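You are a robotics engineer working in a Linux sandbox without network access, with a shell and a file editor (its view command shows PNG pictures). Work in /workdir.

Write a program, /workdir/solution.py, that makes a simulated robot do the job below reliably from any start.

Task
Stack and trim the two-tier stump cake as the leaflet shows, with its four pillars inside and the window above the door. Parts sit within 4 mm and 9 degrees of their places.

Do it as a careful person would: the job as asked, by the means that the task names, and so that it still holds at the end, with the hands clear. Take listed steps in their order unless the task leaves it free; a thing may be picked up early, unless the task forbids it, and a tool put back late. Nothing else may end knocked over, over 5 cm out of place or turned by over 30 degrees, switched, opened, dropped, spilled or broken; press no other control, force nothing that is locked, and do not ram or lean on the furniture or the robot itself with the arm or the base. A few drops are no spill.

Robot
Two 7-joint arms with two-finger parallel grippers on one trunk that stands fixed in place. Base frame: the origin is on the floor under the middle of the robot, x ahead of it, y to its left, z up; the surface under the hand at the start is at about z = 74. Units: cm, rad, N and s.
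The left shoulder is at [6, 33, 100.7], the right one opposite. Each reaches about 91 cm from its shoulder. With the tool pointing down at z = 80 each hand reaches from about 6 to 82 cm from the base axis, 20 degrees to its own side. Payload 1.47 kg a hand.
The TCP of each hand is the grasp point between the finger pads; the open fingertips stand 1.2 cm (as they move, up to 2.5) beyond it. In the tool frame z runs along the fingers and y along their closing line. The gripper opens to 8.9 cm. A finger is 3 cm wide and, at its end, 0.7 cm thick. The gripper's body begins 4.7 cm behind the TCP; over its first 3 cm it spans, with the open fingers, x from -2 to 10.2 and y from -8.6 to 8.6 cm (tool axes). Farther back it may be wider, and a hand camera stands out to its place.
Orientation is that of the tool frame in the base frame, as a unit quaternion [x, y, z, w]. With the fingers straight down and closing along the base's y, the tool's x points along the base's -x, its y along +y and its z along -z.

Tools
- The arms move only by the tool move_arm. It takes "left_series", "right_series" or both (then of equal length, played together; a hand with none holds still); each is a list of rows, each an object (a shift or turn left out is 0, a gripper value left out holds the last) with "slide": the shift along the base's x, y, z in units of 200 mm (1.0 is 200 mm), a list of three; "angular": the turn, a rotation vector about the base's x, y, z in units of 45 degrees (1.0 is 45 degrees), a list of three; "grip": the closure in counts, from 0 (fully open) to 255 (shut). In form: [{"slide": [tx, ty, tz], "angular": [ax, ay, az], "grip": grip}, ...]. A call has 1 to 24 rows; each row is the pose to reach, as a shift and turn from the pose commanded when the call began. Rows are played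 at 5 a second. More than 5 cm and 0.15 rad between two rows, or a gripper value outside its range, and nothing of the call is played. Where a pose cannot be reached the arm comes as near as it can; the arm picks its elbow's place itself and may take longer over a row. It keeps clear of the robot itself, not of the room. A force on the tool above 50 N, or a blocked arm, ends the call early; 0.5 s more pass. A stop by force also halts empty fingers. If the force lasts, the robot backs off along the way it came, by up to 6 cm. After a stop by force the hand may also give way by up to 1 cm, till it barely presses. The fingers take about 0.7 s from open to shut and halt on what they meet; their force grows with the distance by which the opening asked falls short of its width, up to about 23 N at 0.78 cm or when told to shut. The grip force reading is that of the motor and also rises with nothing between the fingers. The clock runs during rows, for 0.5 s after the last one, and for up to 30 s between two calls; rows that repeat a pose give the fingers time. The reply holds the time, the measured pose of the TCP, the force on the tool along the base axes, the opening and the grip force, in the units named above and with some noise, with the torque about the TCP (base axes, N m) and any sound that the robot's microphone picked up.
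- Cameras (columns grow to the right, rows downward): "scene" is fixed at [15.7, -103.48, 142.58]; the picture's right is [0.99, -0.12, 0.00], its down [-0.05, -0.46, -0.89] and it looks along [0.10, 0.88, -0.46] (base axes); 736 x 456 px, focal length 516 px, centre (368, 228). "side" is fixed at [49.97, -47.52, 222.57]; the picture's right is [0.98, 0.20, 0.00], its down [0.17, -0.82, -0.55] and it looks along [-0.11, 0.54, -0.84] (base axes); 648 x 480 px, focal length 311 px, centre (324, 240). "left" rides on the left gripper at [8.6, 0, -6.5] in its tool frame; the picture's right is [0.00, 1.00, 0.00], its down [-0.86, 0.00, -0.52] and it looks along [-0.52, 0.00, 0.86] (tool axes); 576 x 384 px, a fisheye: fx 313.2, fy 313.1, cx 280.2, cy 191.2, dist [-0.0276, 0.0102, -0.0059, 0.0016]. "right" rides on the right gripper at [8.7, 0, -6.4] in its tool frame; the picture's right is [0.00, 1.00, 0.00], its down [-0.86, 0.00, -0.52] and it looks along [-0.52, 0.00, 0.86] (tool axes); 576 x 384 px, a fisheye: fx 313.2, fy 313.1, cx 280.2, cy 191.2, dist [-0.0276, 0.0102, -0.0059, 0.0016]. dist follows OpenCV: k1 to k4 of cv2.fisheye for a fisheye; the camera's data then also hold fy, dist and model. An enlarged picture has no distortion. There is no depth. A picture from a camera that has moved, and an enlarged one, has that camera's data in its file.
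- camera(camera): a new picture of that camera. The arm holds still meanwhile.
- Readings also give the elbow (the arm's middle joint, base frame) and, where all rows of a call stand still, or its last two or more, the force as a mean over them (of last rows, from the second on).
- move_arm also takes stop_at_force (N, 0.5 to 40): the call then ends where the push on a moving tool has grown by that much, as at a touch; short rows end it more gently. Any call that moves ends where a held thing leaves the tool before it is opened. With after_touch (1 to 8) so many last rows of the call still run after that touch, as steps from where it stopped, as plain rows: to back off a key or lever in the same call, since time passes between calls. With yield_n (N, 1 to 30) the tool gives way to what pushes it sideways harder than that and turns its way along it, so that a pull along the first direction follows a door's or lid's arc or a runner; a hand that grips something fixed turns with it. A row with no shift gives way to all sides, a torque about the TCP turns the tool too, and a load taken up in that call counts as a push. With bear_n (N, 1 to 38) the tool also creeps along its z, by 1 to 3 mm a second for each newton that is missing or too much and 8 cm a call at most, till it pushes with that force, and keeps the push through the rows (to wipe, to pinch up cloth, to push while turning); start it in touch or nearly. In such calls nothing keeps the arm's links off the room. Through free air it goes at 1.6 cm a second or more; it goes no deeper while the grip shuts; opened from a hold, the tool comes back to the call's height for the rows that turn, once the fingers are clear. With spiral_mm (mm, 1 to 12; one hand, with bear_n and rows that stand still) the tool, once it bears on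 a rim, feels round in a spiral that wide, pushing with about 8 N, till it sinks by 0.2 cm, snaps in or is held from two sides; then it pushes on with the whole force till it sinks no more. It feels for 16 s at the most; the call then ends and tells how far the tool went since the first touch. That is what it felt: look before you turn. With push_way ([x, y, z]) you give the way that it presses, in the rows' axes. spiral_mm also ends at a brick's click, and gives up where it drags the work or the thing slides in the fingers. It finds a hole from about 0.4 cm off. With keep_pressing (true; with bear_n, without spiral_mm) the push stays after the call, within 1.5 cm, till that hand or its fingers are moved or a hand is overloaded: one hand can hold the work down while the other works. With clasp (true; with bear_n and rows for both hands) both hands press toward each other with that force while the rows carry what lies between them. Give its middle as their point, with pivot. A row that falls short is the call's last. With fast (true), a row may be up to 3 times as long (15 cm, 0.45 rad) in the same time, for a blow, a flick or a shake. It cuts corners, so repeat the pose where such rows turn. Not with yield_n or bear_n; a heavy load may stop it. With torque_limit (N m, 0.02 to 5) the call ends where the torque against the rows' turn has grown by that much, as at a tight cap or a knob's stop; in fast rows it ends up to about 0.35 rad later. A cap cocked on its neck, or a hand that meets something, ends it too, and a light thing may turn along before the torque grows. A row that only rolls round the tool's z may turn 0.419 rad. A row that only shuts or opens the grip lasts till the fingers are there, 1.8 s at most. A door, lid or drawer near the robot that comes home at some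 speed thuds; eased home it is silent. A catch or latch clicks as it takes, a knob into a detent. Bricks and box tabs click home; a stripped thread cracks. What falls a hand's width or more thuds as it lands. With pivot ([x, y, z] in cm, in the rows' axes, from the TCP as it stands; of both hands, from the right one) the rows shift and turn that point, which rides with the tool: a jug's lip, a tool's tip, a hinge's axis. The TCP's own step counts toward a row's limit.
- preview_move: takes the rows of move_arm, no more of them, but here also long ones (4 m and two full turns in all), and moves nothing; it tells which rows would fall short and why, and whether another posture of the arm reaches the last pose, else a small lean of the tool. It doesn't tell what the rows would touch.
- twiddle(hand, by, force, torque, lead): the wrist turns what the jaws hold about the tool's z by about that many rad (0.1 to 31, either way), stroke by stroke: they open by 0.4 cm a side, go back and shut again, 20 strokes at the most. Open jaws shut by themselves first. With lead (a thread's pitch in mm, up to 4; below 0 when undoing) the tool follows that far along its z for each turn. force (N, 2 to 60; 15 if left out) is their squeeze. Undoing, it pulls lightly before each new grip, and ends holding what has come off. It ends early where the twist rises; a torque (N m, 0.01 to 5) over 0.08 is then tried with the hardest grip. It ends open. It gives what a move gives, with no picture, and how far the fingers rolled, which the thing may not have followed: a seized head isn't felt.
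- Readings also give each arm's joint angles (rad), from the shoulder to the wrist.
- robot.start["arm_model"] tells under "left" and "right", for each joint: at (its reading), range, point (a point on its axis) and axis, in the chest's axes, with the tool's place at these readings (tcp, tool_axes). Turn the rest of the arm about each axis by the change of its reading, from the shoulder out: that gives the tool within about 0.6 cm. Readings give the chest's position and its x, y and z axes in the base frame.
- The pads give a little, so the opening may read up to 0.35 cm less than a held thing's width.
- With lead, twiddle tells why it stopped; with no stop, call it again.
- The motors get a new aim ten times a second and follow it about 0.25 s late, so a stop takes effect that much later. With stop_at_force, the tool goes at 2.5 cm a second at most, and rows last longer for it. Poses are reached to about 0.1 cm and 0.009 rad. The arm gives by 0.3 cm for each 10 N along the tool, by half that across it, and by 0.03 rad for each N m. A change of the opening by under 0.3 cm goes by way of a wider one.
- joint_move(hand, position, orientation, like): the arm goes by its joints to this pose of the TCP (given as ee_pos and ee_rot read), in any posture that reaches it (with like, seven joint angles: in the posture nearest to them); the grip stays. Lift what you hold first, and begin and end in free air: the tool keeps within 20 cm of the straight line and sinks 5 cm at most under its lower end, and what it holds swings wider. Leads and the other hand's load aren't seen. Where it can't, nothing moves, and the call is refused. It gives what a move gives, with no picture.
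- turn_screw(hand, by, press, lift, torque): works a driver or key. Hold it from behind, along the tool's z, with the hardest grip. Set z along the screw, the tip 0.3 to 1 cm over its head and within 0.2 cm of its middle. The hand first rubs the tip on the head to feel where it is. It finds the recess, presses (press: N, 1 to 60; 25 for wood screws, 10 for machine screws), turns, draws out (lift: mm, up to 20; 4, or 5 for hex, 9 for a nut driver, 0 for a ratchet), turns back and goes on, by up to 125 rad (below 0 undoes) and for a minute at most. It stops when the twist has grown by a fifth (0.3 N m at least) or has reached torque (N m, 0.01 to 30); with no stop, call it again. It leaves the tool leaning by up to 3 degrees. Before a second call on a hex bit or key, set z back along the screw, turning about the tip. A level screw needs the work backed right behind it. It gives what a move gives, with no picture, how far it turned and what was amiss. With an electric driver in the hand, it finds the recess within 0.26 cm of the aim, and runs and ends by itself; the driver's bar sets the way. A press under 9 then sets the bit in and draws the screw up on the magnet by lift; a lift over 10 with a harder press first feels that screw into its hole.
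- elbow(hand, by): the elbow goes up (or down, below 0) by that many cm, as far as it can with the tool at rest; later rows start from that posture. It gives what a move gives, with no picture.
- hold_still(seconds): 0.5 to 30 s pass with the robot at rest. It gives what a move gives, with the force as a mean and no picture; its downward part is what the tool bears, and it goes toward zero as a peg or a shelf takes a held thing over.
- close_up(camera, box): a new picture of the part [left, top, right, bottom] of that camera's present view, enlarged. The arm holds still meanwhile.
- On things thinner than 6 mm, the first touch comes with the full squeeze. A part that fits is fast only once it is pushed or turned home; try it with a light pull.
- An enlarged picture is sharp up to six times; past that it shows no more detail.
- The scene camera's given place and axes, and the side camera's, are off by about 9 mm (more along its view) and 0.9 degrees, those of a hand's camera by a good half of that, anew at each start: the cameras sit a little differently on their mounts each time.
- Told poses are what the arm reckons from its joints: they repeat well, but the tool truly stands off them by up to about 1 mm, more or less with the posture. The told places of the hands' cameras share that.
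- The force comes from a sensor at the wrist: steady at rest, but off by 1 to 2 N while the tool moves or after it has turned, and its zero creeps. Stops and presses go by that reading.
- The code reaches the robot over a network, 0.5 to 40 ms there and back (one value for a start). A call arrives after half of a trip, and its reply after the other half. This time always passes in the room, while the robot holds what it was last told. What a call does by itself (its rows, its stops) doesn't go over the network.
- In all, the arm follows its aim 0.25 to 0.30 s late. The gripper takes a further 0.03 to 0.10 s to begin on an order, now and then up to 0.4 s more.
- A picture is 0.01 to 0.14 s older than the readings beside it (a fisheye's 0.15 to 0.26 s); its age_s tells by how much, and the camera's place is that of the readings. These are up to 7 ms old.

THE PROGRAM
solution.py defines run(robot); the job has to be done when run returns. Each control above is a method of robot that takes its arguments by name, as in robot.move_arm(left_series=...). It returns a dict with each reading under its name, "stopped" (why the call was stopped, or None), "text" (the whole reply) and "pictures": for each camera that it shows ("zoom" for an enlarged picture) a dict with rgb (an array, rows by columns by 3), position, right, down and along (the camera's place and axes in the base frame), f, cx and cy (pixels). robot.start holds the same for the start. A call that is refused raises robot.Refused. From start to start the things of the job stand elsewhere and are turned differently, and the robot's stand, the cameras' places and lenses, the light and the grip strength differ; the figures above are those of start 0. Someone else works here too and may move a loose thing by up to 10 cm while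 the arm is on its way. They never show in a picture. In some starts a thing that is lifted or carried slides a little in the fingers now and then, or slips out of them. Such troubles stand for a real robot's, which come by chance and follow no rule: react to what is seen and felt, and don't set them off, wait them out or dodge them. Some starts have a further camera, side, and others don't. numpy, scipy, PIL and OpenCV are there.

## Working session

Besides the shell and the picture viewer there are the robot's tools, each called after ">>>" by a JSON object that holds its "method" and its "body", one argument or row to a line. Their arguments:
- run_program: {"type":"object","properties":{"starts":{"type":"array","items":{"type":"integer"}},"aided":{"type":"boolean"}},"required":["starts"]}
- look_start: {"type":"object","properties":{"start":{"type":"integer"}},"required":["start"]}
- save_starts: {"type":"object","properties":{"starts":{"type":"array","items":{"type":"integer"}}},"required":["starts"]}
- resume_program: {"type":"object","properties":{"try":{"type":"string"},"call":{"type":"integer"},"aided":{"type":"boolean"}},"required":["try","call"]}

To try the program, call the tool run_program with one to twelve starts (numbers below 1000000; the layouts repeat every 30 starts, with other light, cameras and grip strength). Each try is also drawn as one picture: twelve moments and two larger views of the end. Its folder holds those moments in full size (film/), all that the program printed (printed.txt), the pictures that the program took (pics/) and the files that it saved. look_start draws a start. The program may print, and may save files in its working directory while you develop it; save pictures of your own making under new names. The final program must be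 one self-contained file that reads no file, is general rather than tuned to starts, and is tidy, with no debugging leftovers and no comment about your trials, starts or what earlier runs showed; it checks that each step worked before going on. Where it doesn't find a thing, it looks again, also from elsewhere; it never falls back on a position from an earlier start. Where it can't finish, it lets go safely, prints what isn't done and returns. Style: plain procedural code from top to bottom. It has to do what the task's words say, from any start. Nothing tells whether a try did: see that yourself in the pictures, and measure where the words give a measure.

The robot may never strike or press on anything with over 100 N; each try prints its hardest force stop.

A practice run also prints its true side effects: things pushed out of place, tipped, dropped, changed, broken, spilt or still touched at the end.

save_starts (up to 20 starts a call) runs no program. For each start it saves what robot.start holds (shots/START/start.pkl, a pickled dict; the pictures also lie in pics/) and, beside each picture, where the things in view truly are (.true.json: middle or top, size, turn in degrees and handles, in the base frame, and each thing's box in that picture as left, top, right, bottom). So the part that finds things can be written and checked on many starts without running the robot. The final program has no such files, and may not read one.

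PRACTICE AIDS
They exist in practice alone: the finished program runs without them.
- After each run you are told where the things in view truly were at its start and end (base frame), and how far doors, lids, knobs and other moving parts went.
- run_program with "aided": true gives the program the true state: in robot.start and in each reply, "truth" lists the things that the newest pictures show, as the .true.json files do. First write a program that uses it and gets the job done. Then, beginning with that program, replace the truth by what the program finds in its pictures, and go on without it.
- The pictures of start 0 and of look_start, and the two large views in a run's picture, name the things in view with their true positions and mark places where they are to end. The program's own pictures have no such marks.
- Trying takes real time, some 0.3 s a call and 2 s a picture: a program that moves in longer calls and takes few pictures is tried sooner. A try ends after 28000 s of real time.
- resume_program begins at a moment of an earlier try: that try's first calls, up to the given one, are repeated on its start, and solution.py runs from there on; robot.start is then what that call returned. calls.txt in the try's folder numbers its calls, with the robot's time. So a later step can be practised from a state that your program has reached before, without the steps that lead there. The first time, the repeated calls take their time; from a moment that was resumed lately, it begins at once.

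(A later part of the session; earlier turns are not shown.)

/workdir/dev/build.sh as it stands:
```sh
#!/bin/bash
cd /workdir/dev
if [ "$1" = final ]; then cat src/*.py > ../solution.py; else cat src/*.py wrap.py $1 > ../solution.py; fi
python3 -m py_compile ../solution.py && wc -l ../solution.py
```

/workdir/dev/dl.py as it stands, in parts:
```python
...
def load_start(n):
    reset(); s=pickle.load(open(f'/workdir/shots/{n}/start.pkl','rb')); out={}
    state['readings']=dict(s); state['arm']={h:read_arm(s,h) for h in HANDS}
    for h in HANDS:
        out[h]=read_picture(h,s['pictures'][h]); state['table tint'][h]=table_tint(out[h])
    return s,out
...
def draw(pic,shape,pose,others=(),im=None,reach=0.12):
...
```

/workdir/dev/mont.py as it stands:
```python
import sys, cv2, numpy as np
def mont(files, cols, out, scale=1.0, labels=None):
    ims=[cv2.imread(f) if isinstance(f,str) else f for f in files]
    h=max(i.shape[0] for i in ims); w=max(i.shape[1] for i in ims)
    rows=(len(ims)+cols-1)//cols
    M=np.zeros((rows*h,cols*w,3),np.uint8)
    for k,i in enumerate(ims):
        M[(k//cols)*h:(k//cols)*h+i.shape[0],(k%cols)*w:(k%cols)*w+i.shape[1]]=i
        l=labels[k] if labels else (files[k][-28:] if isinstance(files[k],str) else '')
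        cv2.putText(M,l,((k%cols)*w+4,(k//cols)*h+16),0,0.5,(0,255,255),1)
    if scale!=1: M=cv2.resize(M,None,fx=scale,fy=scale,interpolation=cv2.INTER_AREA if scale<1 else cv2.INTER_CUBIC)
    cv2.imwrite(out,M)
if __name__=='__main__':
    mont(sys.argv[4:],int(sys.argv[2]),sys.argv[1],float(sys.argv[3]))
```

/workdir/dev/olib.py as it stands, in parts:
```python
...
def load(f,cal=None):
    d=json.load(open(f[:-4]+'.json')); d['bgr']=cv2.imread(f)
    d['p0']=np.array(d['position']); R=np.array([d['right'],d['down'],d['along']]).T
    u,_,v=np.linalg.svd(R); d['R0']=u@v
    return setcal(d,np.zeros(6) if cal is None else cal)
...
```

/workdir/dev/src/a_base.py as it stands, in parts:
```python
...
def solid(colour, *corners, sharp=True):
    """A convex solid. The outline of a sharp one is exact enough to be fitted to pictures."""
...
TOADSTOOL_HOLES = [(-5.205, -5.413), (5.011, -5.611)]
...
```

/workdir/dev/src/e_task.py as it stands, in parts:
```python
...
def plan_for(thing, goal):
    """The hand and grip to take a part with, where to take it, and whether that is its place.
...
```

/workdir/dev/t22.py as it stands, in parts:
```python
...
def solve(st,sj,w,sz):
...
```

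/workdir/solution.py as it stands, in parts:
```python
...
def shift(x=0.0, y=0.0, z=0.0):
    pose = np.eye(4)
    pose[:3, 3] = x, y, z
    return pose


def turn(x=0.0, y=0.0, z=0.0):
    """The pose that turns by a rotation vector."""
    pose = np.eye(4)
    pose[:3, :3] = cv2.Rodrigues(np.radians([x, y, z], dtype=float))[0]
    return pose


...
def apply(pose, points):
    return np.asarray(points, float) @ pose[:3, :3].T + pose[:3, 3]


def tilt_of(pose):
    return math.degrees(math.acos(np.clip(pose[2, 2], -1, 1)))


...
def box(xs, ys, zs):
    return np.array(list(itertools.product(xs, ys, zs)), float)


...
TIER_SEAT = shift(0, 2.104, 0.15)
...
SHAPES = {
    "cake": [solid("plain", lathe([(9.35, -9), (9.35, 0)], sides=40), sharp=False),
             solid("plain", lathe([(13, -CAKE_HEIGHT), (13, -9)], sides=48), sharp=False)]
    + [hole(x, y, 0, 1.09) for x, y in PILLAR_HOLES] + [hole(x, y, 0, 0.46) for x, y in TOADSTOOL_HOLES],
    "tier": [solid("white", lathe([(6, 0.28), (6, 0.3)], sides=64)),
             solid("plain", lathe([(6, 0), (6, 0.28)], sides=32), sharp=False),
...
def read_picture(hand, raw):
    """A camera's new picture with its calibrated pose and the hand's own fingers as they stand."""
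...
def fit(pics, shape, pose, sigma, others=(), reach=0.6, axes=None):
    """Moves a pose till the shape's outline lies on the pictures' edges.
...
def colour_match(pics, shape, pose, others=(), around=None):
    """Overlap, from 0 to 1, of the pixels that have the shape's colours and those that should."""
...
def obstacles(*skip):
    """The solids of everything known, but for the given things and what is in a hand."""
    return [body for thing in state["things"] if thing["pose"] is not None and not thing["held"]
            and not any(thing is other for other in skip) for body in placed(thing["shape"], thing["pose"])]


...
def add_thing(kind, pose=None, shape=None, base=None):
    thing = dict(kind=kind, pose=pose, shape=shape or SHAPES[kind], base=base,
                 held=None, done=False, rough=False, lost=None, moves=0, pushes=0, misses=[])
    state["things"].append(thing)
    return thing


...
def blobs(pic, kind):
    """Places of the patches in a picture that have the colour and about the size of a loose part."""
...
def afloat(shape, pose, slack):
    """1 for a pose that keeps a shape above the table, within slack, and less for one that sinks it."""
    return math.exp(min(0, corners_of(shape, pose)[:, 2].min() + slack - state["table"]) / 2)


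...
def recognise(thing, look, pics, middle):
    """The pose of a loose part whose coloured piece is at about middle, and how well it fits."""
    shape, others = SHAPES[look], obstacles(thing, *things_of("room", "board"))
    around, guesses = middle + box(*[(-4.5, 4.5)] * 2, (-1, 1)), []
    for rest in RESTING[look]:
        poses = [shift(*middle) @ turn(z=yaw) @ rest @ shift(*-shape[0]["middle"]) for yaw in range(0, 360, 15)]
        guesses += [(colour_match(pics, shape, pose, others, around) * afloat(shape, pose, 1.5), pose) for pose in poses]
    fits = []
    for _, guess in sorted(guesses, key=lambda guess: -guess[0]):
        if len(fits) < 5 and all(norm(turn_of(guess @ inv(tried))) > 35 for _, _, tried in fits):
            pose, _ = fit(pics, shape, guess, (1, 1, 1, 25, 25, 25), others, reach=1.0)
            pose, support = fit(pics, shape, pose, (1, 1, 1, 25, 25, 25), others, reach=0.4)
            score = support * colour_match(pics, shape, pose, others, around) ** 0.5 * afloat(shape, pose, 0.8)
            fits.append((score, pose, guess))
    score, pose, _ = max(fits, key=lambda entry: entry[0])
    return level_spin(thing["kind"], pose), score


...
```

```bash
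cd /workdir && grep -n "RESTING" solution.py | cut -c1-200; grep -n -A6 "^RESTING" solution.py; sed -n 288,302p solution.py; sed -n 765,776p solution.py
python3 - <<'E'
import glob
for f in glob.glob('/workdir/dev/src/*.py'):
    s=open(f).read()
    a='''        poses = [shift(*middle) @ turn(z=yaw) @ rest @ shift(*-shape[0]["middle"]) for yaw in range(0, 360, 15)]
'''
    if a in s:
        s=s.replace(a,'''        yaws = [0] if look == "toadstool" and tilt_of(rest) > 170 else range(0, 360, 15)
        poses = [shift(*middle) @ turn(z=yaw) @ rest @ shift(*-shape[0]["middle"]) for yaw in yaws]
''')
        open(f,'w').write(s); print('patched',f)
E
grep -n '"toadstool": \[turn' dev/src/*.py; ls shots | head -40; cat runs/066_start298/pics/591*.json; cat dev/dl.py | head -30
```

```text
756:RESTING = {
904:    bodies = obstacles(*[thing for thing in things_of(*RESTING) if not thing["done"] and not thing["base"]])
1009:    for rest in RESTING[look]:
1268:        for on_edge, heading in itertools.product(RESTING["fungus"][1:], (90, 270)):
1374:    return [(RESTING[thing["kind"]][0], False), (thing["pose"], False)]
756:RESTING = {
757-    "door": [turn(x=angle) for angle in (0, -43, 112)] + [turn(y=angle) for angle in (-90, 90)],
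758-    "fungus": [turn()] + [turn(y=90) @ turn(z=angle) for angle in (-26, -154, 90)],
759-    "upturned": [turn(y=180)],
760-    "toadstool": [turn(x=73), turn(), turn(x=160)],
761-    "candle": [turn(x=90)],
762-    "pillar": [turn(x=90)],
def read_picture(hand, raw):
    """A camera's new picture with its calibrated pose and the hand's own fingers as they stand."""
    told, tool, joints = np.eye(4), tool_of(hand), joints_of(hand)
    told[:3] = np.array([raw["right"], raw["down"], raw["along"], raw["position"]], float).T
    told[:3, :3] = Rotation.from_matrix(told[:3, :3]).as_matrix()
    fisheye = raw.get("dist") is not None and np.any(raw["dist"])
    return dict(hand=hand, told=told, joints=joints, pose=drift(hand, joints, state["bias"][hand]) @ told @ state["mount"][hand],
                rgb=cv2.GaussianBlur(np.asarray(raw["rgb"], np.float32), (0, 0), 0.6 if fisheye else 1.0),
                f=np.array([raw["f"], raw.get("fy", raw["f"]) if fisheye else raw["f"]]),
                centre=np.array([raw["cx"], raw["cy"]]) - 0.5,
                dist=np.r_[raw["dist"][::-1], 1.0] if fisheye else None,
                fingers=[body for pose in finger_poses(opening_of(hand)) for body in placed(FINGER, tool @ pose)]
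                + placed(PALM[:1], tool))




def add_thing(kind, pose=None, shape=None, base=None):
    thing = dict(kind=kind, pose=pose, shape=shape or SHAPES[kind], base=base,
                 held=None, done=False, rough=False, lost=None, moves=0, pushes=0, misses=[])
    state["things"].append(thing)
    return thing


def things_of(*kinds):
    return [thing for thing in state["things"] if thing["kind"] in kinds]

patched /workdir/dev/src/d_find.py
dev/src/d_find.py:12:    "toadstool": [turn(x=73), turn(), turn(x=160)],
0
1
10
11
12
13
14
15
16
17
18
19
2
20
21
22
23
24
25
26
27
28
29
3
4
5
6
7
8
9
{"position": [58.27, 1.05, 93.25], "right": [-0.4988, -0.8667, -0.0011], "down": [-0.6993, 0.4018, 0.5912], "along": [-0.512, 0.2956, -0.8065], "f": 877.0, "cx": 288.6, "cy": 510.8, "age_s": 0.157}"""offline helpers: loads the src pieces into this namespace"""
import glob,json,pickle,os,sys,time
_d=os.path.dirname(os.path.abspath(__file__))
for _f in sorted(glob.glob(_d+'/src/*.py')): exec(compile(open(_f).read(),_f,'exec'))
from mont import mont
np.set_printoptions(precision=3,suppress=True,linewidth=160)
def reset():
    state.update({'bias':{h:np.zeros(7) for h in HANDS},'mount':{h:np.eye(4) for h in HANDS},'table':74.0,'table tint':{},'fisheye':{}})
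def load_start(n):
    reset(); s=pickle.load(open(f'/workdir/shots/{n}/start.pkl','rb')); out={}
    state['readings']=dict(s); state['arm']={h:read_arm(s,h) for h in HANDS}
    for h in HANDS:
        out[h]=read_picture(h,s['pictures'][h]); state['table tint'][h]=table_tint(out[h])
    return s,out
def load_png(f,hand,opening=8.88):
    d=json.load(open(f[:-4]+'.json')); d['rgb']=cv2.imread(f)[...,::-1]
    p=read_picture(hand,d,np.eye(4),opening); return read_picture(hand,d,p['told']@inv(LENS),opening)
def draw(pic,shape,pose,others=(),im=None,reach=0.12):
    im=np.ascontiguousarray(pic['rgb'][...,::-1].clip(0,255).astype(np.uint8)) if im is None else im
    e=find_edges(pic,shape,pose,list(others),reach)
    if e:
        w=apply(pose,e['points'])
        for u,r,k in zip(project(pic,w),misfit(e,w),e['worth']):
            cv2.circle(im,tuple(np.round(u*4).astype(int)),6 if pic['dist'] is None else 2,(0,255,0) if abs(r)<.07 and k>.12 else (255,0,255),-1,cv2.LINE_AA,2)
    return im

def load_fits(run):
    """recorded fit inputs of a run, with their pictures"""
    run=sorted(glob.glob('/workdir/runs/%s*'%run))[0]
    calls,start=pickle.load(open(run+'/calls.pkl','rb'))
```

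```bash
cd /workdir && cp dev/old/src_2036/*.py dev/src/ && cat > dev/t300.py <<'E'
from dl import *
s,_=load_start(28)
cake=add_thing('cake',shift(56.8,-8.7,84.2)@turn(z=-85)@shift(y=-.1))
add_thing('tier',cake['pose']@TIER_SEAT,base=cake)
t=add_thing('toadstool',shift(51.7,6.5,75))
def lp(n):
    f=glob.glob('/workdir/runs/066_start298/pics/%d_*.png'%n)[0]
    d=json.load(open(f[:-4]+'.json')); d['rgb']=cv2.imread(f)[...,::-1]
    p=read_picture('left',d); p['fingers']=[]; return p
for ns in ((591,594,602),(633,636,644)):
    pics=[lp(n) for n in ns]
    point=np.array([51.7,6.5,75.]); normal,push=0.02*np.eye(3),0.02*point
    for pic in pics:
        b=blobs(pic,'toadstool'); print([(x[0],x[1]) for x in b])
        near=[p for p,_ in b if norm(p[:2]-point[:2])<4.5]
        if not near: continue
        eye=pic['pose'][:3,3]; ray=min(near,key=lambda p:norm(p-point))-eye
        a=np.eye(3)-np.outer(ray,ray)/(ray@ray); normal,push=normal+a,push+a@eye; point=np.linalg.solve(normal,push)
    print('point',point)
    for k in (2,3):
        pose,score=recognise(t,'toadstool',pics[:k],point); print(k,score,pose[:3,3],pose[:3,2],tilt_of(pose),apply(pose,(0,0,.92)))
    others=obstacles(t)
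    p2,sup=fit(pics,SHAPES['toadstool'],pose,(1,1,1,25,25,25),others,reach=.4)
    print(sup,colour_match(pics,SHAPES['toadstool'],p2,others,point+box(*[(-4.5,4.5)]*2,(-1,1))),afloat(SHAPES['toadstool'],p2,.8))
cv2.imwrite('/workdir/pics/m2.png',np.hstack([cv2.resize(draw(p,SHAPES['toadstool'],pose,others),(420,420)) for p in pics]))
E
(cd dev && python3 t300.py); sed -n 422,440p solution.py; sed -n 896,931p solution.py; sed -n 1155,1218p solution.py
```

```text
def colour_match(pics, shape, pose, others=(), around=None):
    """Overlap, from 0 to 1, of the pixels that have the shape's colours and those that should."""
    corners = apply(pose, np.vstack([piece["corners"] for piece in shape]))
    both = either = 1e-6
    for pic in pics:
        flat = project(pic, corners if around is None else around)
        xs, ys = np.meshgrid(*[np.linspace(low, high, 36) for low, high in zip(flat.min(0), flat.max(0))])
        pixels = np.stack([xs, ys], -1).reshape(1, -1, 2)
        first = cast(placed(shape, pose) + list(others) + pic["fingers"], pic["pose"][:3, 3], rays_of(pic, pixels[0]))[0]
        shown = (first < len(shape)) & within(pic, pixels[0])
        for colour in {piece["colour"] for piece in shape} & set(COLOURS):
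            like = sample(likeness(pic, colour), pixels)[0] * shown
            should = np.isin(first, [i for i, piece in enumerate(shape) if piece["colour"] == colour]) & shown
            both += like[should].sum()
            either += should.sum() + (0 if colour == "white" else like[~should].sum())
    return both / either if either > 10 else 0.0


# ---------------------------------------------------------------- the arms
def blobs(pic, kind):
    """Places of the patches in a picture that have the colour and about the size of a loose part."""
    patches = cv2.morphologyEx((likeness(pic, SHAPES[kind][0]["colour"]) > 0.5).astype(np.uint8),
                               cv2.MORPH_OPEN, np.ones((2, 2) if pic["dist"] is not None else (5, 5)))
    count, _, sizes, middles = cv2.connectedComponentsWithStats(patches)
    if count < 2:
        return []
    eye, rays = pic["pose"][:3, 3], rays_of(pic, middles[1:])
    bodies = obstacles(*[thing for thing in things_of(*RESTING) if not thing["done"] and not thing["base"]])
    first, far = cast(bodies + pic["fingers"], eye, rays)
    found = []
    for thing in things_of(kind):
        if thing["done"] or thing["base"]:
            first[norm(np.cross(rays, apply(thing["pose"], thing["shape"][0]["middle"]) - eye), axis=1) < 2] = -1
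    for ray, index, distance, pixels in zip(rays, first, far, sizes[1:, cv2.CC_STAT_AREA]):
        if 0 <= index < len(bodies) and bodies[index][1]["colour"] in ("table", "board", "plain", "dark"):
            distance -= (2.5 if kind == "door" else 1.2) / max(0.3, -ray[2])
            share = pixels * (distance / pic["f"][0]) ** 2 / AREAS[kind]
            if 0.2 < share < 1.9 and on_table(eye + ray * distance):
                found.append((eye + ray * distance, min(share, 1.0)))
    return found


def sightings(pics, kind):
    """The places where pictures show a loose part that isn't yet done, the likeliest first."""
    groups = []
    for point, weight in sorted((blob for pic in pics for blob in blobs(pic, kind)), key=lambda blob: -blob[1]):
        group = next((group for group in groups if norm(group[0][0][:2] - point[:2]) < 3), None)
        if group is None:
            groups.append([(point, weight)])
        else:
            group.append((point, weight))
    groups.sort(key=lambda group: -sum(weight ** 2 for _, weight in group))
    return [np.average([point for point, _ in group], 0, [weight for _, weight in group]) for group in groups]


def take_stock():
    """Surveys the table and notes where everything is that isn't yet on the cake."""
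    pics, grid = survey(), table_grid()
    room, cake, tier, rack, ring = (things_of(kind)[0] for kind in ("room", "cake", "tier", "rack", "ring"))
    pose = find_cake(pics, 0.65)
    if pose is not None:
        move_thing(cake, pose)
    if not tier["done"] and not tier["held"]:
        heights = np.array([4, 2.5, 1] + ([0, CAKE_HEIGHT + 0.8] if state["surveys"] > 1 else []))
        pose, score = find_tier("tier", pics, grid, state["table"] + TIER_HEIGHT + heights)
        tier["pose"] = pose if score > 0.52 else None
        if score > 0.52 and abs(pose[2, 3] - state["table"] - 4) < 0.5:
            ring["pose"] = shift(*pose[:2, 3], state["table"])
        elif ring["pose"] is None:
            ring["pose"] = find_ring(pics)
    pose = find_rack(pics, grid, rack)
    if pose is not None:
        move_thing(rack, pose)
    if state["surveys"] == 1:
        room["pose"] = find_leaflet(pics, cake)
    state["things"] = [thing for thing in state["things"] if thing["kind"] != "board"]
    for pose, shape in find_boards(pics, grid):
        add_thing("board", pose, shape)
    for kind in ("door", "fungus", "toadstool", "pillar", "candle"):
        loose = [thing for thing in things_of(kind) if not (thing["done"] or thing["base"] or thing["held"])]
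        for thing in loose:
            thing["pose"], thing["rough"] = None, True
        found = find_standing(kind, pics, grid) + find_lying(kind, pics, grid) if loose and kind in RACK_PLACES else []
        for look in [kind] + ["upturned"] * (kind == "fungus" and state["surveys"] > 1) if loose and kind in AREAS else ():
            for point in sightings(pics, look)[:len(loose) + 2]:
                showing = [pic for pic in pics if any(norm(point - place) < 3.5 for place, _ in blobs(pic, look))]
                found += [recognise(loose[0], look, showing, point)] if showing else []
        places = state["places"][kind] = []
        for pose, _ in sorted(found, key=lambda entry: -entry[1]):
            if all(norm(apply(pose - other, SHAPES[kind][0]["middle"])) > 1.5 for other in places):
                places.append(pose)
        for thing in loose:
            thing["pose"] = places.pop(0) if places else None


# ---------------------------------------------------------------- choosing grips

# For each part: the way it goes in (its own axes), how deep, and the sideways offsets tried if it won't.
ROUND_TRIES = ([(0, 0), (0.2, 0), (-0.2, 0), (0, 0.2), (0, -0.2)] + list(itertools.product((0.18, -0.18), (0.16, -0.16)))
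               + [(0.4, 0), (-0.4, 0)])
SLOT_TRIES = ([(up, 0) for up in (0, 0.1, -0.1, 0.2, -0.2)] + list(itertools.product((0, 0.13, -0.13), (0.22, -0.22)))
              + [(up, 0) for up in (0.3, -0.3, 0.42)])
WAYS = {
    "pillar": ((0, 0, -1), 9.0, ROUND_TRIES),
    "tier": ((0, 0, -1), 1.0, ROUND_TRIES),
    "door": ((0, 1, 0), 2.8, SLOT_TRIES),
    "fungus": ((0, 1, 0), 2.8, SLOT_TRIES),
    "toadstool": ((0, 0, -1), 2.13, ROUND_TRIES),
    "candle": ((0, 0, -1), 2.0, ROUND_TRIES),
}
TABBED = ("door", "fungus")
HOVER = 7.0
# The fingers are told to shut only so much beyond a part's width, and less on its thin bits: cake crushes, wafer snaps.
SQUEEZE = {"pillar": 0.75, "tier": 0.81, "door": 0.7, "fungus": 0.8, "toadstool": 0.72, "candle": 0.65}
FIRM = {"tier": 16, "door": 14.5}  # A grip that stays well under so many newtons (else 12) is tightened once.
SOFT = 0.96  # Cake and marzipan then give to about this share of their width.
# Leans of the fingers on a flat part, each with the place of their lowest corner ahead of the part's middle.
LEANS = ((0, 0), (20, -0.7), (-20, 0.7), (35, -0.2), (-35, 0.2), (-50, -0.1))

Traceback (most recent call last):
  File "/workdir/dev/t300.py", line 3, in <module>
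    cake=add_thing('cake',shift(56.8,-8.7,84.2)@turn(z=-85)@shift(y=-.1))
  File "/workdir/dev/src/d_find.py", line 22, in add_thing
    state["things"].append(thing)
    ~~~~~^^^^^^^^^^
KeyError: 'things'
```

View /workdir/pics/m2.png

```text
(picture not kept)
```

```bash
cd /workdir/dev && sed -i "s/^s,_=load_start(28)/s,_=load_start(28); state.update(things=[],surveys=2,places={},busy=None); add_thing('room',shift(75,0,74))/" t300.py && python3 t300.py
```

```text
[(array([50.896,  5.192, 75.2  ]), np.float64(0.9681123133493856))]
[(array([51.107,  4.956, 75.2  ]), 1.0)]
[(array([50.675,  5.288, 75.2  ]), np.float64(0.8993472253986112))]
point [50.937  5.122 75.099]
2 0.29441323239958467 [50.952  7.918 75.289] [ 0.079 -0.972  0.22 ] 77.28069340307104 [51.024  7.024 75.492]
3 0.28110501217362277 [51.788  5.955 77.885] [-0.233 -0.241 -0.942] 160.45013796478892 [51.574  5.734 77.018]
0.45979962 0.38777493152644676 1.0
[(array([50.889,  5.197, 75.2  ]), np.float64(0.97525958076336))]
[(array([51.152,  5.038, 75.2  ]), 1.0)]
[(array([50.817,  5.261, 75.2  ]), np.float64(0.9035626237606319))]
point [50.987  5.151 75.149]
2 0.3145079842572216 [50.067  3.837 73.913] [0.47  0.618 0.63 ] 50.925541112915795 [50.5    4.405 74.493]
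3 0.289990964202624 [51.816  6.011 77.869] [-0.224 -0.247 -0.943] 160.50171386973616 [51.61   5.784 77.002]
0.45472813 0.3972032375996356 1.0
```

View /workdir/pics/m2.png

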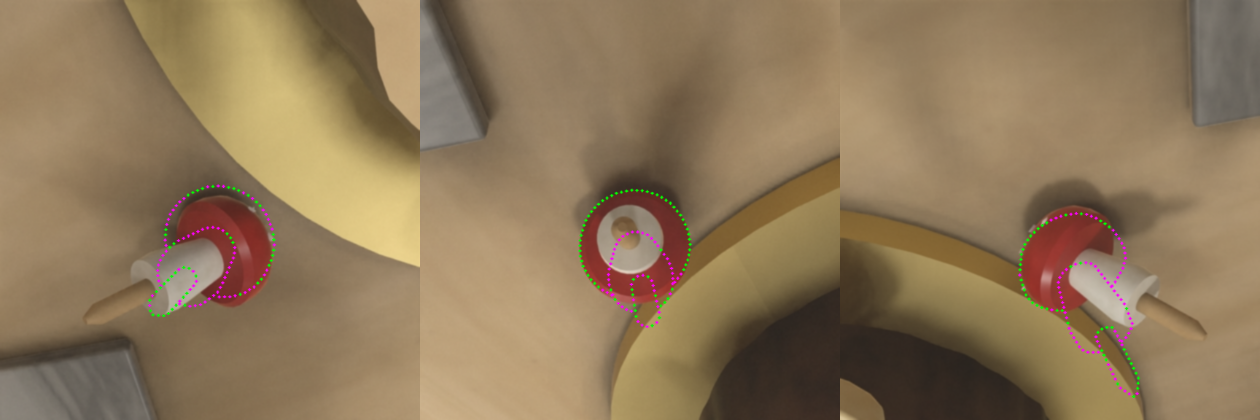

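```bash
cd /workdir/dev && sed -i 's/"toadstool": \[turn(x=73), turn(), turn(x=160)\],/"toadstool": [turn(x=angle) for angle in (73, 0, 135, 160)],/' src/d_find.py && cat >> t300.py <<'E'
t['pose']=pose
add_thing('rack',shift(68,20,74)@turn(z=-89))
add_thing('board',shift(46,18,74)@turn(z=0),[solid('board',box((-4,4),(-6,6),(0,.8)))])
t0=time.time()
pl=plan_for(t,cake['pose']@shift(*TOADSTOOL_HOLES[1])); print(time.time()-t0)
if pl:
    print(pl['hand'],pl['final'],pl['cost'],pl['grip']['width'],pl['grip']['family'],180-tilt_of(pose@pl['grip']['tool']),pl['target'][:3,3],tilt_of(pl['target']),180-tilt_of(pl['target']@pl['grip']['tool']))
else: print('no plan')
E
python3 t300.py
```

```text
[(array([50.896,  5.192, 75.2  ]), np.float64(0.9681123133493856))]
[(array([51.107,  4.956, 75.2  ]), 1.0)]
[(array([50.675,  5.288, 75.2  ]), np.float64(0.8993472253986112))]
point [50.937  5.122 75.099]
2 0.46592856157565316 [51.889  7.166 77.382] [-0.25  -0.676 -0.694] 133.91196832387843 [51.659  6.544 76.744]
3 0.5152433676491366 [51.736  7.226 77.173] [-0.308 -0.659 -0.686] 133.34018551398125 [51.453  6.62  76.542]
0.73835915 0.4983355066015822 1.0
[(array([50.889,  5.197, 75.2  ]), np.float64(0.97525958076336))]
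[(array([51.152,  5.038, 75.2  ]), 1.0)]
[(array([50.817,  5.261, 75.2  ]), np.float64(0.9035626237606319))]
point [50.987  5.151 75.149]
2 0.4371435662471385 [51.891  7.197 77.372] [-0.234 -0.677 -0.698] 134.266358712556 [51.675  6.575 76.73 ]
3 0.42535837406696886 [51.834  7.158 77.233] [-0.234 -0.686 -0.689] 133.54585631501817 [51.619  6.527 76.6  ]
0.57053596 0.5284649686081905 1.0
1.6912155151367188
right False 6.2145987614810405 1.7 432 59.167673424017835 [40.5    5.863 74.826] 73.0 17.00000000000003
```

View /workdir/pics/m2.png

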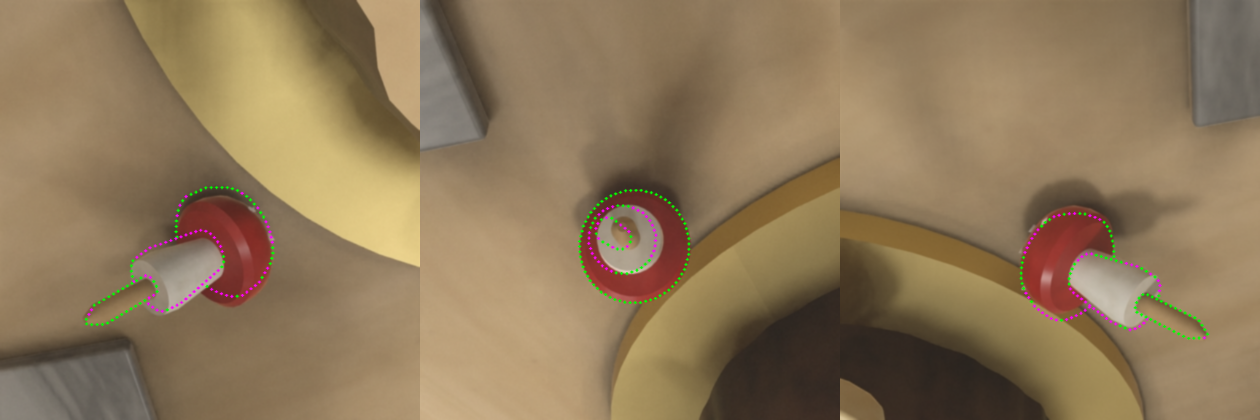

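```bash
cd /workdir && dev/build.sh final && diff solution.py dev/old/final_2036.py; cp solution.py dev/old/final_2137.py
```

```text
1838 ../solution.py
760c760
<     "toadstool": [turn(x=angle) for angle in (73, 0, 135, 160)],
---
>     "toadstool": [turn(x=73), turn(), turn(x=160)],
```

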